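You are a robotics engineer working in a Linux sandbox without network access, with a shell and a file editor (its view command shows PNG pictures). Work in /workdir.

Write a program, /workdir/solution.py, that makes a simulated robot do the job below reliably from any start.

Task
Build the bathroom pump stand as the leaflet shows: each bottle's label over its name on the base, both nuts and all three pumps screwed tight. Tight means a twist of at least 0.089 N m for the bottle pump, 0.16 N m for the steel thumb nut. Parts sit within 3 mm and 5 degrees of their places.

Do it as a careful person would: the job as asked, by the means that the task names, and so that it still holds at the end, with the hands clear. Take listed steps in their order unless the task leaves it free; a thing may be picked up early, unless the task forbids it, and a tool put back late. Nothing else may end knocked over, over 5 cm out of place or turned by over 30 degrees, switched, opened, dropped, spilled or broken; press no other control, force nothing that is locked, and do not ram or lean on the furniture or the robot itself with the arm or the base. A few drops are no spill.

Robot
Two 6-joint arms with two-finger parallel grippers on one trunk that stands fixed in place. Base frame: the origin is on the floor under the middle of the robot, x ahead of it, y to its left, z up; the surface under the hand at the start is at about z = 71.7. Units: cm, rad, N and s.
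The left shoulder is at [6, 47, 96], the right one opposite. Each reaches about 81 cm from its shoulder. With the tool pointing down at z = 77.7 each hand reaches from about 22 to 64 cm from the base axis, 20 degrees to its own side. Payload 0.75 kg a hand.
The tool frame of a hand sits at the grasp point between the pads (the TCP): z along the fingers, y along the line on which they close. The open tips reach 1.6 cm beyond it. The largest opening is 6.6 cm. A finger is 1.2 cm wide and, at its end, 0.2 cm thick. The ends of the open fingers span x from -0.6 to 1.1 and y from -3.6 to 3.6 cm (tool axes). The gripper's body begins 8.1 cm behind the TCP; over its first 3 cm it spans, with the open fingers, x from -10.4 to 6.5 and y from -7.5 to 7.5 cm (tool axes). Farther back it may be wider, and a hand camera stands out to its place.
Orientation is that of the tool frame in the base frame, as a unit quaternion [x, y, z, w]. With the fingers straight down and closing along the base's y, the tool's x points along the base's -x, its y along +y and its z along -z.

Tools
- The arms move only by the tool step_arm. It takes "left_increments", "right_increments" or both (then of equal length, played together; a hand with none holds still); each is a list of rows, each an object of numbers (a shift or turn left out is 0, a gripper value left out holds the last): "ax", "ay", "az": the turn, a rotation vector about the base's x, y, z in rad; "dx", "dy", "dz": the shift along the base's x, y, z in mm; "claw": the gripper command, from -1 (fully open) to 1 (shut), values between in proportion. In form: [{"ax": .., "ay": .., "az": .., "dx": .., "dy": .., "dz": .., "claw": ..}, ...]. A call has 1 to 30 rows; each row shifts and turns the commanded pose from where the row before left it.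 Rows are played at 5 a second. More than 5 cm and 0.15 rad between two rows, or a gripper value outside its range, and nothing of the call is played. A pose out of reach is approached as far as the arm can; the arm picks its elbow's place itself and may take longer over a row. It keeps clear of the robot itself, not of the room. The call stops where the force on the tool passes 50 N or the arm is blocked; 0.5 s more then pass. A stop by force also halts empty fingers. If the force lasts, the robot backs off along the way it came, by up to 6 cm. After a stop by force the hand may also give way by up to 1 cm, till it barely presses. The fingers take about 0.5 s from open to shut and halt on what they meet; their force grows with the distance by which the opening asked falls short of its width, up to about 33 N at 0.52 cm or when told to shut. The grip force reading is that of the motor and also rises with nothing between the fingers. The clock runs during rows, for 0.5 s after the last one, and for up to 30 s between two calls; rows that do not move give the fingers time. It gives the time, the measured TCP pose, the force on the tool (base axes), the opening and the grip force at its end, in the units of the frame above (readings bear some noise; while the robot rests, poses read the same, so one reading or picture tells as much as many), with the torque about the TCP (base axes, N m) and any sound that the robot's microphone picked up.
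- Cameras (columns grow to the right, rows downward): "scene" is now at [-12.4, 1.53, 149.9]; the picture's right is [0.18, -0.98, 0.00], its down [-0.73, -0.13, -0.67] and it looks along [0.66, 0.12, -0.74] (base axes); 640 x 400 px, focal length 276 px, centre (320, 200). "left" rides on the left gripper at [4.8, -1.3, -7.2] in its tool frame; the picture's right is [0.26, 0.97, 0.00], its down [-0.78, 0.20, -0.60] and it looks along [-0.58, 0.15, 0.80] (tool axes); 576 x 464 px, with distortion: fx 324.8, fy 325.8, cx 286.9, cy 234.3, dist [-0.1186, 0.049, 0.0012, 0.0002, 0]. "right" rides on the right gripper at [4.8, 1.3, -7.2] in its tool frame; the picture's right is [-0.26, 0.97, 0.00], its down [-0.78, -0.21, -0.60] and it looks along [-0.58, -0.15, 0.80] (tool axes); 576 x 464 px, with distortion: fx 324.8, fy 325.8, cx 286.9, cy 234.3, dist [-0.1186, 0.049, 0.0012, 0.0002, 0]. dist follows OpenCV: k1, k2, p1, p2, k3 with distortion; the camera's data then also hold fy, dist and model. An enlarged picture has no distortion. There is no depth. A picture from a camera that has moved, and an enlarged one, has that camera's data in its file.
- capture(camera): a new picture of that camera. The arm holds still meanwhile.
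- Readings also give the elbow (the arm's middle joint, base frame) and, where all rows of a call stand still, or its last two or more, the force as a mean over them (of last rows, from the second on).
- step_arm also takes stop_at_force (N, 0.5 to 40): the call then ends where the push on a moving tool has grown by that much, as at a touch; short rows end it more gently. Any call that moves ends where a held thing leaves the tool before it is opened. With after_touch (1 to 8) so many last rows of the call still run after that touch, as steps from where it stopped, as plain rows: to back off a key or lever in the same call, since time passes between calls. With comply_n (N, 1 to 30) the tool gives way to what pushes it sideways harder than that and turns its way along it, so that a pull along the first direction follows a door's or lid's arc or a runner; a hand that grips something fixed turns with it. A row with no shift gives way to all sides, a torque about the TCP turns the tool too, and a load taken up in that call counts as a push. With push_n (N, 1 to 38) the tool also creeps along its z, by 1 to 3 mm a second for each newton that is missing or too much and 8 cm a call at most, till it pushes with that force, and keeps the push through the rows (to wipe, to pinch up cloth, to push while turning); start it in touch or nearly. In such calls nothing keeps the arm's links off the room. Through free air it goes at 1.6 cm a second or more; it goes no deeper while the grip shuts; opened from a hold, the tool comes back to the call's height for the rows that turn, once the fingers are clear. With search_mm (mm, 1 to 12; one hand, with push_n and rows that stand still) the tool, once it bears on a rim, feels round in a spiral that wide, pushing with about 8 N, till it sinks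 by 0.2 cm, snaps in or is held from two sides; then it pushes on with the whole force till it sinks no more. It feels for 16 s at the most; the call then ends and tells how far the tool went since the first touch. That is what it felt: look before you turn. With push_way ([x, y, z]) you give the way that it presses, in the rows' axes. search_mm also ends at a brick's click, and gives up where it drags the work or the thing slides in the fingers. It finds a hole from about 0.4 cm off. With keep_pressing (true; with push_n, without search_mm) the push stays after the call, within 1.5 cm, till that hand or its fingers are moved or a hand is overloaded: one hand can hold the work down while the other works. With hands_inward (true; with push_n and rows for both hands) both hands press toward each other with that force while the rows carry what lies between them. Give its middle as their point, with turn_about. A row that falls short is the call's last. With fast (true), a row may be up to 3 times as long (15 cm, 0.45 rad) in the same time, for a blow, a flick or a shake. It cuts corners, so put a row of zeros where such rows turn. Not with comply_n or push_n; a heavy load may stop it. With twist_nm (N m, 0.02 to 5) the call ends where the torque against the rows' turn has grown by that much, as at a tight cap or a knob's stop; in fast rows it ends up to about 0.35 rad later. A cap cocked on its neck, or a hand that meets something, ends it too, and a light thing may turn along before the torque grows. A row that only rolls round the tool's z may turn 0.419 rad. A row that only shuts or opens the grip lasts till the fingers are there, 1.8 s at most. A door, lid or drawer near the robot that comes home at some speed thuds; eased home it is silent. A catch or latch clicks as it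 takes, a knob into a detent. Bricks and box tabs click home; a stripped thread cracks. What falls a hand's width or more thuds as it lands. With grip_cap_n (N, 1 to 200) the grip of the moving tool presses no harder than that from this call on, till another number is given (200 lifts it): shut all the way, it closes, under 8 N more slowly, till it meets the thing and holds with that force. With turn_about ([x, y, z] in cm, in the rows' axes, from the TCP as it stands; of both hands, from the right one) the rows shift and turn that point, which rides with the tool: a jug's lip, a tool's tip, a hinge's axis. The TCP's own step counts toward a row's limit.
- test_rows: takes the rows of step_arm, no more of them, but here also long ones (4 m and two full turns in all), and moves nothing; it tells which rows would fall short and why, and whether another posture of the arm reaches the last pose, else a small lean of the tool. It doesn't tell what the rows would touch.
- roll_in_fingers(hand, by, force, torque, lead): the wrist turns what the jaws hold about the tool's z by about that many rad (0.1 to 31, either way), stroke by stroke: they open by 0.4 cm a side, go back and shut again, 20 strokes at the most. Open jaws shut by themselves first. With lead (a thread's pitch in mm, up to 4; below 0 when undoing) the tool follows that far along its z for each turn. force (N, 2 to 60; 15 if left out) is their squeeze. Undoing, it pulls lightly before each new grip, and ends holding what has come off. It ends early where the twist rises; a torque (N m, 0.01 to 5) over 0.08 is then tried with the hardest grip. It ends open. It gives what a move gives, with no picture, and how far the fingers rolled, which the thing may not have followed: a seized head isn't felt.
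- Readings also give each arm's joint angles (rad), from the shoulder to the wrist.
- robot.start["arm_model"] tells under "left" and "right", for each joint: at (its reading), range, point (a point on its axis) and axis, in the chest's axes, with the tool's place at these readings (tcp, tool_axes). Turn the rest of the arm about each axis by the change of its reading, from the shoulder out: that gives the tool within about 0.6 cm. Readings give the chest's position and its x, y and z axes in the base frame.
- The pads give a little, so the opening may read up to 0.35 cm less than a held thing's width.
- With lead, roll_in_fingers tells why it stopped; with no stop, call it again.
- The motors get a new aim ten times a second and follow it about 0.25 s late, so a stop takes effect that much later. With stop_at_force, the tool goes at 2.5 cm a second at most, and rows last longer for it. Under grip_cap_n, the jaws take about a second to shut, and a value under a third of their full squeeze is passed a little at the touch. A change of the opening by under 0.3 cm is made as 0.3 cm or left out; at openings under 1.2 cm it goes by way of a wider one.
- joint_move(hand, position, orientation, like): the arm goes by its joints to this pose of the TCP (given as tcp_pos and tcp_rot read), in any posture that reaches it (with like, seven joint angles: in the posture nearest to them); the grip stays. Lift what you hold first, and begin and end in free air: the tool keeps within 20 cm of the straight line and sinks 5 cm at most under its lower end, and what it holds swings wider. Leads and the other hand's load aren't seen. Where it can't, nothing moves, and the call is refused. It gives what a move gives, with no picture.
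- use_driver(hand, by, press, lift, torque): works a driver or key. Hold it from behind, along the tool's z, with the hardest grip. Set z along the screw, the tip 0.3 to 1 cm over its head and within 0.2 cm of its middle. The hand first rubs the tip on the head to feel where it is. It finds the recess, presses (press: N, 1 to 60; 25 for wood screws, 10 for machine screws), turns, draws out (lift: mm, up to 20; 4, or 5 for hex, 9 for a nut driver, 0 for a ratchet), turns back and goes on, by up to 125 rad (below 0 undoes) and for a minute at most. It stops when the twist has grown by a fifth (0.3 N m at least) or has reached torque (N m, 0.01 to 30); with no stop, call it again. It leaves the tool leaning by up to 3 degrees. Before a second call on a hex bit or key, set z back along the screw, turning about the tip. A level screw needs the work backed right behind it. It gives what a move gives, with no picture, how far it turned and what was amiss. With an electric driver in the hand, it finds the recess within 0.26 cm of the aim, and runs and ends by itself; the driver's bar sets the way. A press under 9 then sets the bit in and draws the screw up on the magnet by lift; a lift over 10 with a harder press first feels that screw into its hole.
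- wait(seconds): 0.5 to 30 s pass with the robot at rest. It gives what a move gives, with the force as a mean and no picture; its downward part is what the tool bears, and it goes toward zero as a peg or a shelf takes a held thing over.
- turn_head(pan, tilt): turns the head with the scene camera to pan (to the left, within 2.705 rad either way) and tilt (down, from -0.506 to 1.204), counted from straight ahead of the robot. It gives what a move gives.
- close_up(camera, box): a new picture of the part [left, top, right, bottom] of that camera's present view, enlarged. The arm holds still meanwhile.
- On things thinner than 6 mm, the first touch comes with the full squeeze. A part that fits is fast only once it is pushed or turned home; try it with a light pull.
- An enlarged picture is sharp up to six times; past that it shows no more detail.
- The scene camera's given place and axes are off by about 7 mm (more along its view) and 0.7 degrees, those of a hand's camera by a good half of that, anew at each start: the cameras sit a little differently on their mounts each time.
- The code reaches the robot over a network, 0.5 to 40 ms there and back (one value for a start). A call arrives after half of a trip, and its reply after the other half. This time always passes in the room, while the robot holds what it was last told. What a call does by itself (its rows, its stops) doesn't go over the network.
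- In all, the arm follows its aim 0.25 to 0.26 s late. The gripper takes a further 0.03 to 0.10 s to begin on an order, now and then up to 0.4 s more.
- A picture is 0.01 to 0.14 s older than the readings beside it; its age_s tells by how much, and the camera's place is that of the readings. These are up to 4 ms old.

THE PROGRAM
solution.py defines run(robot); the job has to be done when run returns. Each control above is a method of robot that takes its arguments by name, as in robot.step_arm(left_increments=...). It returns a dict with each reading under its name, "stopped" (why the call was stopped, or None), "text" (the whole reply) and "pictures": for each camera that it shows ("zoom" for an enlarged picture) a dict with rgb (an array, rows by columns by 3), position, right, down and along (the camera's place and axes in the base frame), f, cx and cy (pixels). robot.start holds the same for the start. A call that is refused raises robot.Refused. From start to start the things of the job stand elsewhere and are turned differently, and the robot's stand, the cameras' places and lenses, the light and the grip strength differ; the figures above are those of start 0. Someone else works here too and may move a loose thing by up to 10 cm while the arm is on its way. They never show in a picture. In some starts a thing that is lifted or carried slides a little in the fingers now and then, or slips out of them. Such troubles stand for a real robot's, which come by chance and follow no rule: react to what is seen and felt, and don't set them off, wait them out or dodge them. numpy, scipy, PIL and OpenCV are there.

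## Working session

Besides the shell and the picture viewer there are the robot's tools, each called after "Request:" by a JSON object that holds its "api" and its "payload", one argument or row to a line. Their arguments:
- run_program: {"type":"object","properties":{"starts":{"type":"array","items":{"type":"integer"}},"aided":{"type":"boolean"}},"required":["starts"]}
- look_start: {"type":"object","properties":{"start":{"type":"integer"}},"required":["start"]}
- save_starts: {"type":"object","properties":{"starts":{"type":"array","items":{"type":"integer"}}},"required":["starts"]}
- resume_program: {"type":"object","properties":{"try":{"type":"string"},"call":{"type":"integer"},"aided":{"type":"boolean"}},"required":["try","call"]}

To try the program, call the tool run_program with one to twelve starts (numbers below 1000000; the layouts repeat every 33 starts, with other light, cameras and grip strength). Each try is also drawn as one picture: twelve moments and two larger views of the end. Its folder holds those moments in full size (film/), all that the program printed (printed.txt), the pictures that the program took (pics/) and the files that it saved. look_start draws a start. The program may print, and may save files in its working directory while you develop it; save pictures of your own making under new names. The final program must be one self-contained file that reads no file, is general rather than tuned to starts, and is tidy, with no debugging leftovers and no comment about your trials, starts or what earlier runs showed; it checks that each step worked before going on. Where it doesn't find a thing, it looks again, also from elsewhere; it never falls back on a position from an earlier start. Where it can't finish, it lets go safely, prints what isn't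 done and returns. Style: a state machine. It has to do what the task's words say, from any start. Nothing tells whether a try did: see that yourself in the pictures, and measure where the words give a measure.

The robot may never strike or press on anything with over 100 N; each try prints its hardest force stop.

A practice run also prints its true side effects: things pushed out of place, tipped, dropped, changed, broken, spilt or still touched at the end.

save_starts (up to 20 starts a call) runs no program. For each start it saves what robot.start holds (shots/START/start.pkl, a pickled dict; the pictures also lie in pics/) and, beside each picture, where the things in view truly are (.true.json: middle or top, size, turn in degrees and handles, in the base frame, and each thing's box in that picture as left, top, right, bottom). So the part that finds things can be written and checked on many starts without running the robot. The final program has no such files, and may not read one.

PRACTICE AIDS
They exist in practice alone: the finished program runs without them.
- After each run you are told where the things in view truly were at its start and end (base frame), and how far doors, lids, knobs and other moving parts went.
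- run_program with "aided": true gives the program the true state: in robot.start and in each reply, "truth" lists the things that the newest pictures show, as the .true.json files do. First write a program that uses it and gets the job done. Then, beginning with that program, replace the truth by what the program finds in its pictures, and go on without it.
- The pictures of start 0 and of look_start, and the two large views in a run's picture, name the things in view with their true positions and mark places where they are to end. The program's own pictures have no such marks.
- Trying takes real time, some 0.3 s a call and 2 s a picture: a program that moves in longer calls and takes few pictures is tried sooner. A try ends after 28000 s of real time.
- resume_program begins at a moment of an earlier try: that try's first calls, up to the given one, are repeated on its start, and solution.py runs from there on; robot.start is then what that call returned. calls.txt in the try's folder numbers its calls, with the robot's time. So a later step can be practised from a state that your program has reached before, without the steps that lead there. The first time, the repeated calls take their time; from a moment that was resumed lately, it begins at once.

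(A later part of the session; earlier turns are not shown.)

```bash
cd /workdir && cat src/i_job.py
```

```text
# ---------------------------------------------------------------------------------------------
# The job, as a state machine
# ---------------------------------------------------------------------------------------------

State = enum.Enum("State", "START CALIBRATE REVIEW CHOOSE EXPLORE EXAMINE SHOVE GRASP CARRY SEAT SET_DOWN "
                           "RELEASE GRIP LIFT TURN RECOVER PUT_BACK INSPECT GIVE_UP FINISH END")

# A narrow place on a part's way into the stand: the z of the part's end that has to enter it, and
# the heights over the slot at which the part is aimed, to which it is led, and below which it is in.
Gate = collections.namedtuple("Gate", "end above into within")
GATES = {"bottle": [Gate(0, 2.3, 0.5, 1.05), Gate(0, 1.0, -0.3, 0.45)],
         "plate": [Gate(0, 2.75, 1.5, 2.0), Gate(0, 2.0, 0.8, 1.3), Gate(0, 1.0, -0.3, 0.45)],
         "nut": [Gate(0, 1.2, -0.1, 0.5)],
         "pump": [Gate(TUBE_END, 10.9, 9.3, 9.85), Gate(TUBE_END, 9.2, 7.6, 8.2), Gate(-2.2, 3.3, 1.7, 2.3),
                  Gate(0, 1.2, -0.3, 0.45)]}
LEEWAYS = {"bottle": np.array([0.02, 0.02, 0.2, 0.03, 0.03, 0.012]),
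           "plate": np.array([0.02, 0.02, 0.2, 0.02, 0.02, 0.004]),
           "nut": np.array([0.02, 0.02, 0.15, 0.03, 0.03, 0.04]),
           "pump": np.array([0.03, 0.03, 0.2, 0.015, 0.015, 0.02]),
           "holder": np.array([0.1, 0.1, 0.15, 0.012, 0.012, 0.03])}

# A thread: the z of its seat, its pitch, the turn that it takes at least, the twist that counts as
# tight and the one that is aimed at, and how far the hand bears down so that the stand doesn't turn
# along; the height, width, force and directions of the grip.
Thread = collections.namedtuple("Thread", "seat pitch run tight aim bearing height width force closings")
THREADS = {"nut": Thread(NUT_SEAT, 0.1, 34.0, 0.16, 0.26, 0.9, 2.05, 2 * NUT_RADIUS, 200, np.arange(24) * PI / 12),
           "pump": Thread(PUMP_SEAT, 0.4, 10.5, 0.089, 0.18, 0.5, 2.35, 2 * COLLAR_RADIUS, 21, (-PI / 2, PI / 2))}
# A pump is tight after two full turns and this much more.
SPOUT_LEAD = 0.03
# How often a pump may be set on anew; a lift in which it catches counts threefold.
LIFTS = 7


def anywhere(_):
    return True


def first(results):
    return next(filter(None, results), None)


class Job:
    """Each state is a method that does one step, checks it, and gives the next state."""

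    def __init__(self, robot):
        self.rig = Rig(robot)
        self.world = World(self.rig.arms[0].shoulder[2])
        self.planner = Planner(self.rig.arms, self.world)
        self.driver = Driver(self.rig, self.planner)
        self.eyes = Eyes(self.rig, self.world, self.driver)
        self.thing = self.pick = self.place = self.aside = self.stand_at_grip = None
        self.span, self.offset = (0, 0), EYE
        self.tries = collections.Counter()
        self.calibrated = self.given_up = False

    def run(self, state=State.START):
        while state is not State.END:
            self.tries[state] += 1
            try:
                state = getattr(self, state.name.lower())()
            except (Mishap, self.rig.robot.Refused) as trouble:
                print(f"{state.name.lower()}: {trouble}")
                state = State.RECOVER

    def start(self):
        """Takes the arms out of the scene camera's sight."""
        for arm in self.rig.arms:
            self.driver.park(arm)
        self.eyes.turn_head(0.95 if self.tries[State.START] % 2 else 1.05)
        return State.CALIBRATE if self.tries[State.START] < 5 else State.GIVE_UP

    def calibrate(self):
        world = self.world
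        self.eyes.first_survey()
        for _ in range(4):
            if world.base.pose is None:
                self.eyes.explore(world.base)
        self.calibrated = world.base.pose is not None and self.eyes.calibrate()
        return State.REVIEW if self.calibrated else State.START

    def review(self):
        self.eyes.review()
        return State.CHOOSE

    def choose(self):
        """Picks what to do next, keeping to the leaflet's order."""
        world = self.world
        step = next(([t for t in step if not t.done] for step in world.steps if not all(t.done for t in step)), [])
        if self.given_up or not step:
            step = [world.holder] if world.holder_away else []
        if not step:
            return State.FINISH if self.given_up else State.INSPECT
        lost = [t for t in [world.base] + step + [world.holder] + world.parts if t.pose is None]
        curious = lost and self.tries[State.EXPLORE] < (20 if world.holder in lost else 8)
        if world.base in lost or curious and lost[0] not in world.nuts + world.pumps:
            return self._seek(lost[0])
        if self.tries[State.CHOOSE] > 250:
            return State.GIVE_UP
        self.thing = next((t for t in step if t.slot is not None), None)
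        if self.thing:
            return State.GRIP
        strangers = [t for t in world.loose + [world.holder] if t.solid and not t.examined]
        if strangers and not self.given_up:
            hands = [arm.tool[:3, 3] for arm in self.rig.arms]
            self.thing = min(strangers, key=lambda t: norm(hands - t.pose[:3, 3], axis=1).min())
            return State.EXAMINE
        if curious:
            return self._seek(lost[self.tries[State.EXPLORE] % len(lost)])
        if step[0] in world.bottles:
            state = self._sort_bottles(step) or self._place_base() or self._make_room()
            if state:
                return state
        known = sorted((t for t in step if t.solid), key=lambda t: norm(t.pose[:3, 3] - world.base.pose[:3, 3]))
        for bold in (False, True):
            state = first(self._fetch(thing, bold=bold) for thing in known) or self._clear_for(known, bold)
            if state:
                return state
        if len(known) < len(step):
            return self._seek(lost[0])
        self.tries[State.CHOOSE, known[0]] += 1
        if self.tries[State.CHOOSE, known[0]] > 2:
            return State.GIVE_UP
        for arm in self.rig.arms:
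            self.driver.park(arm)
        self.eyes.refute(known[0])
        return State.REVIEW

    def _seek(self, thing):
        self.thing = thing
        return State.EXPLORE if self.tries[State.EXPLORE] < 45 else State.GIVE_UP

    def _sort_bottles(self, bottles):
        """Tells the loose bottles apart by their colours, once all are found."""
        for bottle in bottles:
            if bottle.pose is None:
                return self._seek(bottle)
        for bottle, found in zip(bottles, sorted((dict(vars(b)) for b in bottles), key=lambda b: b["warmth"])):
            vars(bottle).update(found, name=bottle.name)
        return None

    def _place_base(self):
        """Plans to move the empty base if it stands awkwardly."""
        world = self.world
        if world.mounted or self.tries[State.SHOVE] > 2 or self.planner.awkwardness(world.base.pose) < 1:
            return None
        visits = self.planner.slide()
        if visits:
            self.pick, self.place = visits
        return visits and State.SHOVE

    def _make_room(self):
        """Takes away the small parts that the growing stand would put out of reach."""
        world = self.world
        for thing in world.nuts + world.pumps:
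            near = thing.solid and thing.solid.gap(world.base.solid, 14) < 14
            if near and not self._stays_in_reach(thing, thing.pose):
                state = self._fetch(thing, functools.partial(self._stays_in_reach, thing)) or self._clear_for([thing])
                if state:
                    return state
        return None

    def _stays_in_reach(self, thing, where):
        others = [t for t in self.world.loose + [self.world.holder] if t is not thing]
        with self.world.supposing([(thing, where)], others, finished=thing in self.world.nuts + self.world.pumps):
            return self.planner.can_take(thing)

    def _fetch(self, thing, aside=None, bold=False):
        """Plans to bring a thing to its slot, or to a place that aside accepts; gives the state to go on with."""
        if thing.moves > 7:
            return None
        if not thing.front_known:
            aside = aside or (lambda where: where[2, 2] > 0.9)
        route = self.planner.route(thing, aside=aside, bold=bold)
        if route:
            self.thing, self.aside, (self.pick, self.place) = thing, aside, route
        return route and State.GRASP

    def _clear_for(self, things, bold=False, depth=2):
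        """Plans to move something that keeps the hands from one of these things."""
        def frees(thing, blocker, others, where):
            with self.world.supposing([(blocker, where)], others):
                free = self.planner.can_take(thing)
            return free and self._stays_in_reach(blocker, where)

        stuck = []
        for thing in things:
            blockers = self.planner.blockers(thing)
            for blocker in blockers:
                others = [t for t in blockers if t is not blocker]
                state = self._fetch(blocker, functools.partial(frees, thing, blocker, others), bold)
                if state:
                    return state
            stuck += [t for t in blockers if t not in stuck + things]
        return self._clear_for(stuck, bold, depth - 1) if stuck and depth else None

    def explore(self):
        """Seeks a lost thing: by turns with the arms out of the scene camera's sight, and with a hand."""
        if self.tries[State.EXPLORE] % 9 == 0:
            self.eyes.refuted.clear()
            return State.RECOVER
        self.eyes.explore(self.thing)
        return State.CHOOSE

    def examine(self):
        thing, world = self.thing, self.world
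        self.eyes.examine(thing)
        if thing.pose is None:
            raise Mishap(f"the {thing.kind.name} isn't where it was thought")
        slot = world.slot_at(thing, thing.pose) if thing in world.parts else None
        if slot is not None:
            world.mount(thing, slot)
        return State.CHOOSE

    def shove(self):
        """Slides the empty base, which is too heavy to lift, to a better place; it is then sought anew."""
        world, (arm, grasp, _, _, opening, way, *_) = self.world, self.pick
        self.driver.get_clear(arm)
        arm.set_opening(opening)
        self.driver.travel(arm, arm.solve(pose(way[-1]) @ world.base.pose @ grasp.tool))
        self.eyes.see_stand(arm, world.base.pose @ pose(grasp.tool[:3, 3]))
        self.driver.reach(arm, world.base.pose @ grasp.tool, way)
        for other in [t for t in world.loose + [world.holder] if t.solid and t.solid.gap(world.base.solid, 7) < 7]:
            other.examined = False
        arm.set_opening(0, grip_cap_n=200)
        if abs(arm.opening - grasp.width) > 0.4:
            raise Mishap("the fingers didn't close on the base")
        held, aim, leeway = inv(arm.tool) @ world.base.pose, shift(z=0.6) @ self.place.where, LEEWAYS["holder"]
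        lag = difference(aim, arm.press(held, aim, leeway)) * (1, 1, 0, 0, 0, 1)
        world.move(world.base, levelled(arm.press(held, nudged(aim, lag / max(1, norm(lag) / 2)), leeway)))
        arm.relax()
        arm.set_opening(self.place.opening)
        self.driver.pass_through(arm, arm.tool, self.place.empty_way)
        self.driver.park(arm)
        world.base.lose()
        return State.REVIEW

    def grasp(self):
        thing, (arm, grasp, _, _, opening, empty_way, loaded_way, _) = self.thing, self.pick
        self.driver.get_clear(arm)
        arm.set_opening(opening)
        self.driver.travel(arm, arm.solve(pose(empty_way[-1]) @ thing.pose @ grasp.tool))
        view = self.eyes.hand(arm, thing.solid.points)
        if not self.eyes.adjust(thing, [view], (0.25, 0.25, 0.06, 0.015, 0.015, 0.03)):
            self.tries[State.GRASP, thing] += 1
            if self.tries[State.GRASP, thing] % 3:
                thing.doubt()
                raise Mishap(f"the {thing.name} isn't where it was")
        if thing is self.world.holder and self.world.holder_home is None:
            self.world.holder_home = thing.pose
        thing.moves += 1
        for other in [t for t in self.world.loose if t.solid.gap(thing.solid, 1.5) < 1.5]:
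            other.examined = False
        self.driver.reach(arm, thing.pose @ grasp.tool, empty_way)
        self._take_hold()
        self.driver.pass_through(arm, arm.tool, loaded_way)
        return State.CARRY

    def _take_hold(self):
        thing, arm, grasp = self.thing, self.pick.arm, self.pick.grasp
        held = grasp._replace(tool=inv(thing.pose) @ arm.tool)
        arm.set_opening(0, grip_cap_n=200)
        if not -0.45 < arm.opening - grasp.width < 0.25 or arm.opening < 0.08:
            arm.set_opening(self.pick.opening)
            raise Mishap(f"the fingers didn't close on the {thing.name}")
        arm.load = Load(thing, held, self.world.body(thing), thing.pose)

    def _replan(self, arm):
        """Looks at the load, and plans its place anew if it sits otherwise than planned; tells if it did."""
        self.eyes.see_load(arm)
        if self.place and norm(difference(arm.load.grasp.tool, self.place.grasp.tool) * (1, 1, 1, 5, 5, 5)) < 0.6:
            return False
        route = (self.planner.route(self.thing, arm, self.aside, bold=True)
                 or self.planner.route(self.thing, arm, anywhere, bold=True))
        if not route:
            raise Mishap(f"there is no place for the {self.thing.name}")
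        self.place = route[1]
        return True

    def carry(self):
        arm = self.pick.arm
        self._replan(arm)
        where, way = self.place.where, self.place.loaded_way
        for grasp in (arm.load.grasp, self.place.grasp):
            q = arm.solve(pose(way[-1]) @ where @ grasp.tool)
            if q is not None:
                break
        self.driver.travel(arm, q)
        if self._replan(arm):
            return State.CARRY
        return State.SET_DOWN if self.place.slot is None or self.thing is self.world.holder else State.SEAT

    def set_down(self):
        arm, where, leeway = self.place.arm, self.place.where, LEEWAYS["holder"]
        held = inv(arm.load.grasp.tool)
        self.driver.pass_through(arm, where @ inv(held), self.place.loaded_way[:1])
        arm.steer(held, shift(z=0.5) @ where, leeway, 0.4, 3)
        if arm.press(held, shift(z=-0.1) @ where, leeway)[2, 3] > where[2, 3] + 0.6:
            raise Mishap(f"the {self.thing.name} doesn't reach the table")
        return State.RELEASE

    def seat(self):
        """Leads the part through one narrow place after another; where it hangs, lifts it and aims anew."""
        arm, gates, misses, aimed = self.place.arm, GATES[self.thing.kind.name], 0, False
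        self.offset = EYE
        self.eyes.see_stand(arm, self.place.where)
        self.driver.pass_through(arm, self._slot() @ arm.load.grasp.tool, self.place.loaded_way[:1])
        while self._height() > gates[-1].within:
            gate = next(gate for gate in gates if self._height() > gate.within)
            if not aimed:
                self._aim(gate)
            aimed = (self._lower(gate.end, gate.into) < gate.within
                     or misses % 3 == 2 and self._feel_in() < gate.within)
            if not aimed:
                misses += 1
                self._lower(gate.end, gate.above + 0.6)
                arm.take_stock()
                if misses > (3 if self._is_in_bottle(arm) else 11):
                    raise Mishap(f"the {self.thing.name} doesn't go in")
                self.offset = pose(put(turn_z(2.4 * misses), (0.12 * (misses > 2), 0, 0)))
        if self._height() > 0.2 and self.thing not in self.world.pumps:
            self._lower(0, gates[-1].into)
        return State.RELEASE

    def _slot(self):
        return self.world.base.pose @ self.offset @ self.place.slot

    def _height(self):
        """How high the part in the hand is over its slot."""
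        arm = self.place.arm
        return (arm.tool @ inv(arm.load.grasp.tool))[2, 3] - self._slot()[2, 3]

    def _aim(self, gate):
        arm, aim = self.place.arm, shift(z=gate.end + gate.above)
        self.eyes.see_load(arm)
        self.eyes.see_stand(arm, self._slot() @ aim)
        held = inv(arm.load.grasp.tool) @ shift(z=gate.end)
        arm.steer(held, self._slot() @ aim, LEEWAYS[self.thing.kind.name], 0.08, 5)

    def _lower(self, end, height):
        arm, leeway = self.place.arm, LEEWAYS[self.thing.kind.name]
        arm.press(inv(arm.load.grasp.tool) @ shift(z=end), self._slot() @ shift(z=end + height), leeway)
        return self._height()

    def _feel_in(self):
        """Lets the hand feel round for the opening under a light push."""
        arm = self.place.arm
        self.rig.call("step_arm", **{arm.side + "_increments": [{"dx": 0.0}] * 2}, push_n=5, search_mm=3,
                      push_way=[0, 0, -1])
        arm.forget_command(-UP)
        return self._height()

    def release(self):
        """Lets go, draws back, and sees whether the thing stays where it was put."""
        thing, world, arm = self.thing, self.world, self.place.arm
        mounts = self.place.slot is not None and thing is not world.holder
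        world.move(thing, world.base.pose @ self.place.slot if mounts else self.place.where)
        if mounts and thing in world.pumps:
            thing.set_pose(pose(thing.pose[:3, 3], levelled(arm.tool @ inv(arm.load.grasp.tool))[:3, :3]))
        for other in [thing] + (world.riders() if thing is world.holder else []):
            other.doubt()
        arm.load, thing.twisted = None, 0.0
        arm.relax()
        arm.set_opening(self.place.opening)
        self.driver.pass_through(arm, arm.tool, self.place.empty_way)
        if not (mounts and self._still_mounted(arm)):
            return State.EXAMINE
        return State.REVIEW if thing.done else State.GRIP

    def _still_mounted(self, arm):
        """Looks at the part on the stand and notes how it sits; tells whether it is in its place."""
        seen = self.eyes.see_mounted(arm, self.thing)
        slot = None if seen is None else self.world.slot_at(self.thing, seen)
        if slot is None:
            self.thing.doubt()
            return False
        self.world.mount(self.thing, slot)
        self.thing.set_pose(pose(seen[:3, 3], self.thing.pose[:3, :3]))
        return True

    def _turns_to_front(self):
        """The turns that would aim the spout of a pump that has to be set on anew; else nothing."""
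        thing = self.thing
        turn = wrap(heading(thing.slot[:3, 0]) - SPOUT_LEAD)
        free = self.tries[State.LIFT, thing] < LIFTS and not thing.twisted
        amiss = free and abs(turn) > 0.04 + 0.006 * self.tries[thing]
        if thing in self.world.pumps and (amiss or is_perched(thing.slot)):
            return [turn, turn - 2 * PI * np.sign(turn)]
        return []

    def grip(self):
        """Brings the open fingers down round a nut or a pump's collar."""
        thing, turns = self.thing, self._turns_to_front()
        found = self.planner.stroke(thing, THREADS[thing.kind.name], turns or [2 * PI], 1.6 if turns else 0)
        self.tries[thing] += 1
        if not found or self.tries[thing] > 40:
            self.tries[State.LIFT, thing] = LIFTS
            return State.GRIP if turns and self.tries[thing] < 40 else State.GIVE_UP
        self.place, self.span = found
        arm, grasp, way = self.place.arm, self.place.grasp, self.place.empty_way
        self.driver.get_clear(arm)
        if abs(arm.opening - self.place.opening) > 0.3:
            arm.set_opening(self.place.opening)
        self.driver.travel(arm, arm.solve(pose(way[-1]) @ thing.pose @ grasp.tool))
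        if not self._still_mounted(arm):
            raise Mishap(f"the {thing.name} isn't on its thread")
        if norm(difference(self.place.slot, thing.slot)[3:]) > 0.2 or bool(turns) != bool(self._turns_to_front()):
            return State.GRIP
        if not turns and (arm.idle_torque is None or not thing.twisted):
            arm.feel_idling()
        self.place = self.place._replace(where=pose(thing.pose[:3, 3], self.place.where[:3, :3]))
        self.stand_at_grip = self.eyes.stand_seen
        self.driver.reach(arm, self.place.where @ grasp.tool, way)
        return State.LIFT if turns else State.TURN

    def lift(self):
        """Lifts a pump's collar off its neck and turns it so that the spout will end at the front."""
        thing, world, arm, turns = self.thing, self.world, self.place.arm, np.array(self._turns_to_front())
        angles, seen = np.clip(turns, *self.span), inv(world.base.pose) @ thing.pose
        angle = angles[(np.abs(turns - angles) + 0.1 * np.abs(turns)).argmin()]
        neck = np.array([min(world.pockets, key=lambda pocket: abs(pocket - thing.slot[0, 3])), 0.0])
        neck += -0.1 * unit(thing.slot[:2, 2]) if is_perched(thing.slot) else 0.6 * (seen[:2, 3] - neck)
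        slot = shift(*neck, PUMP_SEAT + PUMP_TRAVEL) @ turn_z(heading(thing.slot[:3, 0]))
        self.tries[State.LIFT, thing] += 3
        self.pick = self.place = self.place._replace(slot=slot)
        self._take_hold()
        thing.doubt()
        self.offset, held, eased = EYE, inv(arm.load.grasp.tool), 0.0
        while self._lower(0, 1.7) < 0.9 and eased < 0.3:
            arm.twist(held, -0.12)
            eased += 0.12
            self.place = self.place._replace(slot=slot @ turn_z(eased))
        self.eyes.see_stand(arm, self._slot())
        if self._height() < 0.9 or not eased and norm(difference(self.eyes.stand_seen, self.stand_at_grip)) > 0.4:
            self._lower(0, 0)
            return State.RELEASE
        self.tries[State.LIFT, thing] -= 2
        arm.take_stock()
        arm.twist(held, angle + eased)
        self.place = self.place._replace(slot=slot @ turn_z(-angle), where=self._slot() @ turn_z(-angle))
        return State.SEAT

    def turn(self):
        """One stroke: grips, turns clockwise as far as the wrist goes or till it is tight, and lets go."""
        thing, thread, arm = self.thing, THREADS[self.thing.kind.name], self.place.arm
        held, leeway, forth = inv(self.place.grasp.tool), LEEWAYS["nut"], self.span[1]
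        arm.set_opening(0, grip_cap_n=200 if thing.twisted > 1.6 * thread.run else thread.force)
        if abs(arm.opening - thread.width) > 0.35:
            thing.doubt()
            raise Mishap(f"the fingers didn't close on the {thing.name}")
        depth = (0.2 if thing.twisted < thread.run / 2 else 0.05) + thread.pitch * forth / (2 * PI)
        arm.press(held, shift(z=-depth) @ arm.tool @ held, leeway)
        angle, stopped = self._screw(held, forth)
        sunk = min(thing.slot[2, 3] - thread.seat, thread.pitch * angle / (2 * PI))
        self.world.mount(thing, shift(z=-sunk) @ thing.slot @ turn_z(-angle))
        arm.relax()
        arm.set_opening(self.place.opening)
        goes_on = thing in self.world.nuts and not stopped and thing.twisted < 1.4 * thread.run
        if goes_on and self.eyes.stand_stays(self.stand_at_grip):
            arm.twist(held, -angle)
            arm.take_stock()
            self.place = self.place._replace(where=shift(z=-sunk) @ self.place.where)
            arm.steer(held @ shift(z=1), self.place.where @ shift(z=1), leeway, 0.1, 3)
            return State.TURN
        self.driver.withdraw(arm)
        if not self._still_mounted(arm):
            raise Mishap(f"the {thing.name} has left its thread")
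        thing.tight = thing.tight and thing.slot[2, 3] - thread.seat < (0.45 if thing.twisted > thread.run else 0.3)
        if thing.twisted > 3 * thread.run and not thing.tight:
            return State.GIVE_UP
        return State.REVIEW if thing.tight else State.GRIP

    def _screw(self, held, room):
        """Turns in ever smaller steps as the seat comes near; gives the turn, and whether the part has stopped."""
        thing, thread, arm = self.thing, THREADS[self.thing.kind.name], self.place.arm
        twists, angle, bearing = [0.0] * 6, 0.0, False
        while room - angle > 0.05:
            if thing.twisted > thread.run + 1 and not bearing:
                arm.bear_down(thread.bearing)
                bearing = True
            step = min(room - angle, 0.07 if twists[-1] > 0.08 else np.clip(thread.run - thing.twisted, 0.2, 1.2))
            twists.append(arm.twist(held, step) - arm.idle_torque)
            angle, thing.twisted = angle + step, thing.twisted + step
            reached = min(twists[-2:]) > thread.aim or twists[-1] > thread.aim + 0.06
            if reached or min(twists[-6:]) > 0.1 or arm.opening < thread.width - 0.35:
                self.tries[State.TURN, thing] += 1
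                margin = 0.05 / self.tries[State.TURN, thing]
                thing.tight = reached or np.mean(sorted(twists)[-3:]) > thread.tight + margin
                return angle, True
        return angle, False

    def recover(self):
        """After a mishap: tries again with what is held, or puts it down; takes empty hands out of the way."""
        for arm in self.rig.arms:
            if arm.holds and self._is_in_bottle(arm):
                return State.RELEASE
            if arm.holds:
                self.tries[self.thing, self.thing.moves] += 1
                tries = self.tries[self.thing, self.thing.moves]
                if tries < 3:
                    self.driver.get_clear(arm)
                    self.world.move(self.thing, arm.tool @ inv(arm.load.grasp.tool))
                    self.eyes.review()
                    self.place, self.aside = None, self.aside or (anywhere if tries > 1 else None)
                    if self.world.base.solid and (tries == 1 or self.thing is not self.world.plate):
                        return State.CARRY
                if tries < 6:
                    return State.PUT_BACK
            if arm.load:
                arm.load = None
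                self.thing.lose()
            if arm.opening < FULL_OPENING - 0.3 and self.rig.reply[arm.side + "_grip_force"] > 5:
                arm.set_opening(arm.opening + 1.2)
        if self.tries[State.RECOVER] > 60:
            return State.FINISH
        for arm in self.rig.arms:
            self.driver.park(arm)
        return State.REVIEW if self.calibrated else State.START

    def _is_in_bottle(self, arm):
        aimed = self.thing in self.world.pumps and self.place and self.place.slot is not None and self.world.base.solid
        return aimed and self.world.on_stand(arm.tool @ inv(arm.load.grasp.tool)) and self._height() < 2.3

    def put_back(self):
        """Takes the hand back to where it gripped, and as far down as its load allows."""
        arm, way = self.pick.arm, self.pick.loaded_way
        where = self.pick.where @ self.pick.grasp.tool @ inv(arm.load.grasp.tool)
        sag = arm.load.body.at(self.pick.where).low[2] - arm.load.body.at(where).low[2]
        self.place = self.pick._replace(where=shift(z=max(sag, 0)) @ where, slot=None)
        tool = self.place.where @ arm.load.grasp.tool
        self.driver.travel(arm, arm.solve(pose(way[-1]) @ tool))
        self.driver.pass_through(arm, tool, [way[0], 0.1 * UP])
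        return State.RELEASE

    def inspect(self):
        """With the hands clear, sees whether every part is still in its place."""
        for arm in self.rig.arms:
            self.driver.park(arm)
        self.eyes.review()
        for thing in self.eyes.misplaced() if self.world.base.solid else []:
            self.tries[State.INSPECT, thing] += 1
            if self.tries[State.INSPECT, thing] < 2:
                thing.doubt()
        finished = all(t.done for t in self.world.parts) and not self.world.holder_away
        return State.FINISH if finished else State.CHOOSE

    def give_up(self):
        if self.given_up or not self.calibrated:
            return State.FINISH
        self.given_up = True
        return State.CHOOSE

    def finish(self):
        for arm in self.rig.arms:
            with contextlib.suppress(Mishap, self.rig.robot.Refused):
                self.driver.park(arm)
        undone = [f"the {t.name} isn't {'in place' if t.slot is None else 'tight'}"
                  for t in self.world.parts if not t.done]
        if self.world.holder_away:
            undone.append("the holder isn't back in its place")
        print("Not done: " + "; ".join(undone) if undone else "The pump stand is built.")
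        return State.END


def run(robot):
    Job(robot).run()
```

Request:
{"api": "run_program", "payload": {
  "starts": [349,350,351,352,353,354,355,356,358,359,360,361],
  "aided": true
}}

```text
start 349: the program ran to its end; ended at 1148 s after 1101 calls; force stops 0; side effects: none; picture: runs/053_start349/film.png
truly, at the start (base frame, cm): pump stand base middle [35.5, 21.1, 78.8], turned -104.0 degrees; square shampoo bottle middle [48.3, 23.4, 78.6], turned 103.0 degrees; square conditioner bottle middle [49.8, 37.8, 78.6], turned 98.0 degrees; square body wash bottle middle [47.5, 46.7, 78.6], turned 92.0 degrees; collar plate middle [48.8, -1.3, 73.7], turned -83.0 degrees; bottle pump middle [59.0, -25.9, 73.3], turned 79.0 degrees; bottle pump middle [27.4, -2.1, 73.3], turned 145.0 degrees; bottle pump middle [35.2, -13.9, 73.3], turned 13.0 degrees; steel thumb nut middle [32.9, -20.8, 72.6], turned 47.0 degrees; steel thumb nut middle [28.7, -6.5, 72.6], turned -164.0 degrees; wooden plate rest middle [48.8, -1.3, 72.7], turned -83.0 degrees; wooden pump holder middle [53.2, -34.8, 83.1], turned 99.0 degrees
truly, at the end (base frame, cm): pump stand base middle [34.6, 21.3, 78.8], turned -105.0 degrees; square shampoo bottle middle [36.2, 27.3, 79.4], turned -106.0 degrees; square conditioner bottle middle [34.6, 21.3, 79.4], turned -106.0 degrees; square body wash bottle middle [33.0, 15.3, 79.4], turned -106.0 degrees; collar plate middle [34.7, 21.4, 84.2], turned -105.0 degrees; bottle pump middle [35.5, 27.5, 82.1], turned -102.0 degrees; bottle pump middle [33.9, 21.4, 82.1], turned -98.0 degrees; bottle pump middle [32.3, 15.5, 82.1], turned -102.0 degrees; steel thumb nut middle [37.5, 32.5, 85.1], turned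 -70.0 degrees; steel thumb nut middle [31.6, 10.2, 85.1], turned 66.0 degrees
calls 1101 clock 1148 cpu 103 mishaps 1 PRINT The pump stand is built.

start 350: the program ran to its end; ended at 1108 s after 1095 calls; force stops 0; side effects: none; picture: runs/053_start350/film.png
truly, at the start (base frame, cm): pump stand base middle [33.4, 5.7, 79.3], turned -90.0 degrees; square shampoo bottle middle [44.2, 24.2, 79.0], turned 177.0 degrees; square conditioner bottle middle [49.2, 38.8, 79.0], turned -34.0 degrees; square body wash bottle middle [31.9, 48.3, 79.0], turned -146.0 degrees; collar plate middle [48.2, 6.0, 74.2], turned -82.0 degrees; bottle pump middle [46.7, -18.4, 73.6], turned -108.0 degrees; bottle pump middle [42.2, -43.9, 73.6], turned 166.0 degrees; bottle pump middle [35.6, -35.5, 73.8], turned 30.0 degrees; steel thumb nut middle [38.0, -17.4, 73.0], turned -180.0 degrees; steel thumb nut middle [30.6, -38.8, 73.0], turned -167.0 degrees; wooden pump holder middle [49.0, -30.4, 77.7], turned -82.0 degrees; wooden plate rest middle [48.2, 6.0, 73.1], turned -82.0 degrees; pump stand leaflet middle [73.8, -1.5, 85.6], turned -91.0 degrees
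truly, at the end (base frame, cm): pump stand base middle [33.3, 5.7, 79.3], turned -91.0 degrees; square shampoo bottle middle [33.3, 11.8, 79.8], turned -92.0 degrees; square conditioner bottle middle [33.3, 5.7, 79.8], turned -92.0 degrees; square body wash bottle middle [33.2, -0.5, 79.8], turned -92.0 degrees; collar plate middle [33.3, 5.6, 84.6], turned -91.0 degrees; bottle pump middle [32.5, -0.5, 82.6], turned -91.0 degrees; bottle pump middle [32.7, 11.9, 82.6], turned -90.0 degrees; bottle pump middle [32.6, 5.7, 82.6], turned -91.0 degrees; steel thumb nut middle [33.1, -5.8, 85.6], turned 79.0 degrees; steel thumb nut middle [33.4, 17.2, 85.6], turned 111.0 degrees
calls 1095 clock 1107 cpu 101 mishaps 0 PRINT The pump stand is built.

start 351: the program ran to its end; ended at 1243 s after 1157 calls; force stops 0; side effects: none; picture: runs/053_start351/film.png
truly, at the start (base frame, cm): pump stand base middle [40.9, 5.5, 78.3], turned 99.0 degrees; square shampoo bottle middle [31.6, 4.6, 78.1], turned -97.0 degrees; square conditioner bottle middle [36.2, 26.3, 78.1], turned -107.0 degrees; square body wash bottle middle [45.0, 34.9, 78.1], turned 56.0 degrees; collar plate middle [50.2, 8.8, 73.2], turned -76.0 degrees; bottle pump middle [66.3, -36.0, 72.6], turned 110.0 degrees; bottle pump middle [46.2, -23.7, 72.9], turned 175.0 degrees; bottle pump middle [40.8, -33.1, 72.7], turned -98.0 degrees; steel thumb nut middle [44.4, -33.0, 72.1], turned -74.0 degrees; steel thumb nut middle [46.1, -24.6, 72.1], turned 18.0 degrees; wooden plate rest middle [50.2, 8.8, 72.2], turned -76.0 degrees; wooden pump holder middle [60.0, -22.4, 76.8], turned -87.0 degrees
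truly, at the end (base frame, cm): pump stand base middle [40.1, 5.7, 78.3], turned 98.0 degrees; square shampoo bottle middle [40.9, -0.4, 78.9], turned 97.0 degrees; square conditioner bottle middle [40.1, 5.7, 78.9], turned 97.0 degrees; square body wash bottle middle [39.2, 11.8, 78.9], turned 96.0 degrees; collar plate middle [40.1, 5.6, 83.7], turned -82.0 degrees; bottle pump middle [39.9, 11.9, 81.6], turned 94.0 degrees; bottle pump middle [40.8, 5.8, 81.6], turned 100.0 degrees; bottle pump middle [41.6, -0.3, 81.6], turned 98.0 degrees; steel thumb nut middle [38.5, 17.1, 84.6], turned -132.0 degrees; steel thumb nut middle [41.6, -5.7, 84.6], turned 50.0 degrees
calls 1157 clock 1243 cpu 179 mishaps 1 PRINT The pump stand is built.

start 352: the program ran to its end; ended at 782 s after 680 calls; force stops 0; side effects: pumps nut1 on the floor; picture: runs/053_start352/film.png
truly, at the start (base frame, cm): pump stand base middle [34.1, 3.4, 79.0], turned 85.0 degrees; square shampoo bottle middle [44.1, 38.4, 78.8], turned 13.0 degrees; square conditioner bottle middle [25.5, 20.3, 78.8], turned -109.0 degrees; square body wash bottle middle [33.6, 40.7, 78.8], turned 44.0 degrees; collar plate middle [51.7, -2.0, 73.9], turned -75.0 degrees; bottle pump middle [57.7, -18.3, 73.4], turned -65.0 degrees; bottle pump middle [52.3, -29.4, 73.4], turned 25.0 degrees; bottle pump middle [53.6, -43.6, 73.4], turned -59.0 degrees; steel thumb nut middle [45.1, -14.0, 72.8], turned 147.0 degrees; steel thumb nut middle [37.0, -36.3, 72.8], turned 171.0 degrees; wooden pump holder middle [59.1, -31.9, 83.3], turned 105.0 degrees; wooden plate rest middle [51.7, -2.0, 72.9], turned -75.0 degrees; pump stand leaflet middle [68.4, 19.0, 85.4], turned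 -64.0 degrees
truly, at the end (base frame, cm): pump stand base middle [34.0, 3.4, 79.0], turned 84.0 degrees; square shampoo bottle middle [33.4, -2.8, 79.6], turned 84.0 degrees; square conditioner bottle middle [34.0, 3.3, 79.6], turned 84.0 degrees; square body wash bottle middle [34.6, 9.5, 79.6], turned 84.0 degrees; collar plate middle [34.0, 3.3, 84.4], turned -96.0 degrees; bottle pump middle [57.7, -18.3, 73.4], turned -64.0 degrees; bottle pump middle [52.3, -29.4, 73.4], turned 25.0 degrees; bottle pump middle [53.6, -43.6, 73.4], turned -59.0 degrees; steel thumb nut middle [32.9, -8.1, 85.3], turned -135.0 degrees
calls 680 clock 782 cpu 107 mishaps 7 PRINT Not done: the nut isn't in place; the pump isn't in place; the pump isn't in place; the pump isn't in place

start 353: the program ran to its end; ended at 1388 s after 1243 calls; force stops 0; side effects: none; picture: runs/053_start353/film.png
truly, at the start (base frame, cm): pump stand base middle [37.1, -2.3, 78.9], turned 105.0 degrees; square shampoo bottle middle [39.7, 26.6, 78.7], turned -78.0 degrees; square conditioner bottle middle [28.7, 19.7, 78.7], turned -159.0 degrees; square body wash bottle middle [47.8, 21.8, 78.7], turned 71.0 degrees; collar plate middle [53.4, 3.4, 73.8], turned -83.0 degrees; bottle pump middle [40.4, -27.8, 73.5], turned -137.0 degrees; bottle pump middle [29.5, -30.0, 73.5], turned 84.0 degrees; bottle pump middle [64.8, -41.2, 73.5], turned -25.0 degrees; steel thumb nut middle [60.3, -12.2, 72.7], turned -17.0 degrees; steel thumb nut middle [36.6, -34.5, 72.7], turned -102.0 degrees; wooden pump holder middle [57.4, -31.6, 77.4], turned -72.0 degrees; wooden plate rest middle [53.4, 3.4, 72.8], turned -83.0 degrees; pump stand leaflet middle [73.1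, 0.9, 85.3], turned -85.0 degrees
truly, at the end (base frame, cm): pump stand base middle [37.0, -2.0, 78.9], turned 104.0 degrees; square shampoo bottle middle [38.5, -8.0, 79.5], turned 103.0 degrees; square conditioner bottle middle [37.0, -2.0, 79.5], turned 103.0 degrees; square body wash bottle middle [35.4, 4.0, 79.5], turned 103.0 degrees; collar plate middle [37.0, -2.0, 84.3], turned -75.0 degrees; bottle pump middle [39.2, -7.8, 82.2], turned 105.0 degrees; bottle pump middle [37.6, -1.8, 82.2], turned 104.0 degrees; bottle pump middle [36.1, 4.2, 82.2], turned 106.0 degrees; steel thumb nut middle [34.1, 9.1, 85.2], turned -18.0 degrees; steel thumb nut middle [39.8, -13.2, 85.2], turned -4.0 degrees
calls 1243 clock 1388 cpu 163 mishaps 1 PRINT The pump stand is built.

start 354: the program ran to its end; ended at 1208 s after 1183 calls; force stops 0; side effects: none; picture: runs/053_start354/film.png
truly, at the start (base frame, cm): pump stand base middle [35.7, 10.4, 79.9], turned -73.0 degrees; square shampoo bottle middle [55.4, 23.8, 79.7], turned 19.0 degrees; square conditioner bottle middle [33.3, 29.8, 79.7], turned 44.0 degrees; square body wash bottle middle [58.2, 42.4, 79.7], turned 40.0 degrees; collar plate middle [51.3, 1.7, 74.8], turned -107.0 degrees; bottle pump middle [33.9, -15.4, 74.5], turned 49.0 degrees; bottle pump middle [31.0, -35.6, 74.5], turned -174.0 degrees; bottle pump middle [38.5, -45.6, 74.5], turned -61.0 degrees; steel thumb nut middle [41.1, -15.7, 73.7], turned 30.0 degrees; steel thumb nut middle [27.3, -12.0, 73.7], turned -84.0 degrees; wooden plate rest middle [51.3, 1.7, 73.8], turned -107.0 degrees; wooden pump holder middle [45.9, -34.9, 78.4], turned -91.0 degrees; pump stand leaflet middle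 [70.5, -2.5, 86.2], turned -99.0 degrees
truly, at the end (base frame, cm): pump stand base middle [35.6, 10.4, 79.9], turned -73.0 degrees; square shampoo bottle middle [33.8, 16.3, 80.5], turned -74.0 degrees; square conditioner bottle middle [35.6, 10.4, 80.5], turned -75.0 degrees; square body wash bottle middle [37.4, 4.5, 80.5], turned -75.0 degrees; collar plate middle [35.5, 10.3, 85.3], turned -73.0 degrees; bottle pump middle [34.9, 10.2, 83.2], turned -73.0 degrees; bottle pump middle [36.7, 4.3, 83.2], turned -74.0 degrees; bottle pump middle [33.2, 16.2, 83.2], turned -73.0 degrees; steel thumb nut middle [32.3, 21.4, 86.2], turned -117.0 degrees; steel thumb nut middle [38.9, -0.6, 86.2], turned -166.0 degrees
calls 1183 clock 1207 cpu 122 mishaps 1 PRINT The pump stand is built.

start 355: the program ran to its end; ended at 1377 s after 1262 calls; force stops 0; side effects: none; picture: runs/053_start355/film.png
truly, at the start (base frame, cm): pump stand base middle [37.8, 7.1, 78.0], turned -134.0 degrees; square shampoo bottle middle [59.0, 44.1, 77.8], turned 131.0 degrees; square conditioner bottle middle [51.2, 33.1, 77.8], turned -170.0 degrees; square body wash bottle middle [40.6, 35.9, 77.8], turned -2.0 degrees; collar plate middle [56.9, 8.8, 72.9], turned -89.0 degrees; bottle pump middle [51.4, -7.9, 72.6], turned -92.0 degrees; bottle pump middle [58.3, -40.9, 72.6], turned -20.0 degrees; steel thumb nut middle [33.2, -31.7, 71.8], turned 163.0 degrees; steel thumb nut middle [42.3, -41.3, 71.8], turned -52.0 degrees; wooden pump holder middle [54.3, -25.6, 76.5], turned -91.0 degrees; wooden plate rest middle [56.9, 8.8, 71.9], turned -89.0 degrees
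truly, at the end (base frame, cm): pump stand base middle [35.0, 5.2, 78.0], turned -142.0 degrees; square shampoo bottle middle [39.9, 9.0, 78.6], turned -143.0 degrees; square conditioner bottle middle [35.0, 5.2, 78.6], turned -143.0 degrees; square body wash bottle middle [30.2, 1.4, 78.6], turned -143.0 degrees; collar plate middle [35.1, 5.2, 83.4], turned 38.0 degrees; bottle pump middle [34.6, 5.7, 81.3], turned -140.0 degrees; bottle pump middle [29.7, 1.9, 81.3], turned -142.0 degrees; bottle pump middle [39.5, 9.6, 81.3], turned -140.0 degrees; steel thumb nut middle [26.0, -1.9, 84.3], turned -1.0 degrees; steel thumb nut middle [44.1, 12.3, 84.3], turned -124.0 degrees
calls 1262 clock 1377 cpu 165 mishaps 1 PRINT The pump stand is built.

start 356: the program ran to its end; ended at 1303 s after 1164 calls; force stops 0; side effects: none; picture: runs/053_start356/film.png
truly, at the start (base frame, cm): pump stand base middle [30.2, -13.6, 78.5], turned 78.0 degrees; square shampoo bottle middle [41.8, 41.2, 78.3], turned 152.0 degrees; square conditioner bottle middle [50.1, 28.1, 78.3], turned 175.0 degrees; square body wash bottle middle [59.4, 43.1, 78.3], turned -119.0 degrees; collar plate middle [40.1, -15.7, 73.5], turned -95.0 degrees; bottle pump middle [29.0, -32.8, 73.1], turned 35.0 degrees; bottle pump middle [38.7, -34.6, 73.1], turned -136.0 degrees; bottle pump middle [45.9, -43.3, 72.9], turned -11.0 degrees; steel thumb nut middle [42.0, 5.4, 72.3], turned -151.0 degrees; steel thumb nut middle [45.8, -38.4, 72.3], turned 87.0 degrees; wooden plate rest middle [40.1, -15.7, 72.4], turned -95.0 degrees; pump stand leaflet middle [60.5, -17.3, 84.9], turned -95.0 degrees; wooden pump holder middle [37.1, -47.5, 77.0], turned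 -95.0 degrees
truly, at the end (base frame, cm): pump stand base middle [30.5, -17.0, 78.5], turned 75.0 degrees; square shampoo bottle middle [28.9, -23.0, 79.1], turned 73.0 degrees; square conditioner bottle middle [30.5, -17.0, 79.1], turned 73.0 degrees; square body wash bottle middle [32.2, -11.0, 79.1], turned 73.0 degrees; collar plate middle [30.6, -17.1, 83.9], turned 75.0 degrees; bottle pump middle [31.2, -17.2, 81.8], turned 75.0 degrees; bottle pump middle [32.8, -11.2, 81.8], turned 72.0 degrees; bottle pump middle [29.6, -23.2, 81.8], turned 75.0 degrees; steel thumb nut middle [33.6, -5.9, 84.9], turned -87.0 degrees; steel thumb nut middle [27.5, -28.1, 84.9], turned 153.0 degrees; wooden pump holder middle [37.2, -47.7, 77.0], turned -94.0 degrees
calls 1164 clock 1302 cpu 190 mishaps 1 PRINT The pump stand is built.

start 358: the program ran to its end; ended at 1636 s after 1508 calls; force stops 0; side effects: none; picture: runs/053_start358/film.png
truly, at the start (base frame, cm): pump stand base middle [35.0, 12.5, 78.8], turned 82.0 degrees; square shampoo bottle middle [66.2, 32.9, 78.6], turned -9.0 degrees; square conditioner bottle middle [48.5, 34.0, 78.6], turned -180.0 degrees; square body wash bottle middle [31.1, 49.3, 78.6], turned -154.0 degrees; collar plate middle [48.7, 13.6, 73.7], turned -82.0 degrees; bottle pump middle [58.0, -34.5, 74.2], turned -149.0 degrees; bottle pump middle [44.5, -15.1, 73.4], turned -65.0 degrees; bottle pump middle [35.7, -29.0, 74.1], turned -135.0 degrees; steel thumb nut middle [34.8, -28.1, 72.6], turned -4.0 degrees; steel thumb nut middle [37.1, -43.1, 72.6], turned 134.0 degrees; wooden plate rest middle [48.7, 13.6, 72.7], turned -82.0 degrees; wooden pump holder middle [53.0, -27.5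, 77.3], turned -79.0 degrees; pump stand leaflet middle [70.4, 5.0, 85.1], turned -90.0 degrees
truly, at the end (base frame, cm): pump stand base middle [34.7, 12.6, 78.8], turned 83.0 degrees; square shampoo bottle middle [33.9, 6.4, 79.4], turned 82.0 degrees; square conditioner bottle middle [34.7, 12.6, 79.4], turned 81.0 degrees; square body wash bottle middle [35.5, 18.8, 79.4], turned 83.0 degrees; collar plate middle [34.8, 12.6, 84.2], turned -97.0 degrees; bottle pump middle [35.4, 12.5, 82.1], turned 83.0 degrees; bottle pump middle [34.6, 6.4, 82.1], turned 85.0 degrees; bottle pump middle [38.2, 36.2, 73.1], turned 119.0 degrees; steel thumb nut middle [36.2, 24.0, 85.1], turned 67.0 degrees; steel thumb nut middle [33.2, 1.2, 85.1], turned -152.0 degrees
calls 1508 clock 1636 cpu 286 mishaps 14 PRINT Not done: the pump isn't in place

start 359: the program ran to its end; ended at 647 s after 553 calls; force stops 0; side effects: none; picture: runs/053_start359/film.png
truly, at the start (base frame, cm): pump stand base middle [33.2, -4.6, 78.9], turned 82.0 degrees; square shampoo bottle middle [43.5, 25.9, 78.7], turned -145.0 degrees; square conditioner bottle middle [29.1, 26.5, 78.7], turned -26.0 degrees; square body wash bottle middle [58.6, 22.5, 78.7], turned 103.0 degrees; collar plate middle [47.3, 1.8, 73.8], turned -82.0 degrees; bottle pump middle [51.1, -48.4, 73.5], turned 107.0 degrees; bottle pump middle [56.0, -19.4, 73.5], turned -108.0 degrees; bottle pump middle [26.3, -32.6, 73.5], turned 98.0 degrees; steel thumb nut middle [30.1, -38.0, 72.7], turned 66.0 degrees; steel thumb nut middle [70.9, -32.4, 72.7], turned 174.0 degrees; wooden plate rest middle [47.3, 1.8, 72.8], turned -82.0 degrees; wooden pump holder middle [54.8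, -32.2, 77.4], turned -87.0 degrees; pump stand leaflet middle [75.9, 1.0, 85.2], turned -82.0 degrees
truly, at the end (base frame, cm): pump stand base middle [33.2, -4.6, 78.9], turned 82.0 degrees; square shampoo bottle middle [32.3, -10.7, 79.5], turned 82.0 degrees; square conditioner bottle middle [33.2, -4.6, 79.5], turned 82.0 degrees; square body wash bottle middle [34.0, 1.6, 79.5], turned 82.0 degrees; collar plate middle [33.2, -4.7, 84.3], turned -98.0 degrees; bottle pump middle [51.1, -48.4, 73.5], turned 107.0 degrees; bottle pump middle [56.0, -19.4, 73.5], turned -108.0 degrees; bottle pump middle [26.3, -32.6, 73.5], turned 98.0 degrees; steel thumb nut middle [31.6, -16.0, 85.2], turned 125.0 degrees; steel thumb nut middle [70.9, -32.4, 72.7], turned 174.0 degrees
calls 553 clock 647 cpu 86 mishaps 2 PRINT Not done: the nut isn't in place; the pump isn't in place; the pump isn't in place; the pump isn't in place

start 360: the program ran to its end; ended at 1145 s after 1087 calls; force stops 0; side effects: none; picture: runs/053_start360/film.png
truly, at the start (base frame, cm): pump stand base middle [38.7, -5.1, 79.2], turned -83.0 degrees; square shampoo bottle middle [45.8, 20.5, 79.0], turned -69.0 degrees; square conditioner bottle middle [46.1, 32.9, 79.0], turned -103.0 degrees; square body wash bottle middle [30.9, 11.9, 79.0], turned 28.0 degrees; collar plate middle [49.3, -0.2, 74.1], turned -100.0 degrees; bottle pump middle [33.8, -31.1, 73.8], turned 157.0 degrees; bottle pump middle [54.1, -29.9, 73.5], turned 93.0 degrees; bottle pump middle [39.2, -46.0, 73.8], turned 10.0 degrees; steel thumb nut middle [29.6, -5.6, 73.0], turned -154.0 degrees; wooden plate rest middle [49.3, -0.2, 73.1], turned -100.0 degrees; pump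 stand leaflet middle [71.6, 6.2, 85.5], turned -85.0 degrees; wooden pump holder middle [49.2, -37.4, 77.7], turned -91.0 degrees
truly, at the end (base frame, cm): pump stand base middle [38.7, -5.0, 79.2], turned -82.0 degrees; square shampoo bottle middle [37.9, 1.1, 79.8], turned -84.0 degrees; square conditioner bottle middle [38.7, -5.0, 79.8], turned -84.0 degrees; square body wash bottle middle [39.5, -11.2, 79.8], turned -84.0 degrees; collar plate middle [38.8, -5.1, 84.6], turned -83.0 degrees; bottle pump middle [38.0, -5.1, 82.5], turned -83.0 degrees; bottle pump middle [38.8, -11.2, 82.5], turned -84.0 degrees; bottle pump middle [37.2, 1.0, 82.5], turned -80.0 degrees; steel thumb nut middle [40.2, -16.4, 85.5], turned 97.0 degrees; steel thumb nut middle [37.2, 6.4, 85.5], turned -4.0 degrees
calls 1087 clock 1144 cpu 139 mishaps 2 PRINT The pump stand is built.

start 361: the program ran to its end; ended at 1197 s after 1102 calls; force stops 0; side effects: none; picture: runs/053_start361/film.png
truly, at the start (base frame, cm): pump stand base middle [43.4, -8.5, 79.5], turned -89.0 degrees; square shampoo bottle middle [49.0, 19.0, 79.3], turned 153.0 degrees; square conditioner bottle middle [47.0, 11.1, 79.3], turned 171.0 degrees; square body wash bottle middle [31.0, 8.1, 79.3], turned -172.0 degrees; collar plate middle [54.4, -10.2, 74.4], turned -91.0 degrees; bottle pump middle [36.0, -41.1, 74.0], turned -52.0 degrees; bottle pump middle [57.3, -33.3, 74.4], turned -3.0 degrees; bottle pump middle [40.7, -26.8, 74.0], turned -115.0 degrees; steel thumb nut middle [38.9, -28.1, 73.3], turned -31.0 degrees; steel thumb nut middle [55.1, -27.3, 73.3], turned 143.0 degrees; wooden pump holder middle [50.2, -42.4, 78.0], turned -94.0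 degrees; wooden plate rest middle [54.4, -10.2, 73.4], turned -91.0 degrees; pump stand leaflet middle [72.5, -1.7, 85.8], turned -99.0 degrees
truly, at the end (base frame, cm): pump stand base middle [43.2, -8.5, 79.5], turned -89.0 degrees; square shampoo bottle middle [43.1, -2.3, 80.1], turned -90.0 degrees; square conditioner bottle middle [43.2, -8.5, 80.1], turned -90.0 degrees; square body wash bottle middle [43.4, -14.7, 80.1], turned -90.0 degrees; collar plate middle [43.3, -8.5, 84.9], turned 91.0 degrees; bottle pump middle [42.4, -2.4, 82.8], turned -89.0 degrees; bottle pump middle [42.6, -8.6, 82.8], turned -88.0 degrees; bottle pump middle [42.7, -14.8, 82.8], turned -87.0 degrees; steel thumb nut middle [43.5, -20.0, 85.8], turned -128.0 degrees; steel thumb nut middle [43.0, 3.0, 85.8], turned -58.0 degrees
calls 1102 clock 1197 cpu 168 mishaps 3 PRINT The pump stand is built.
```

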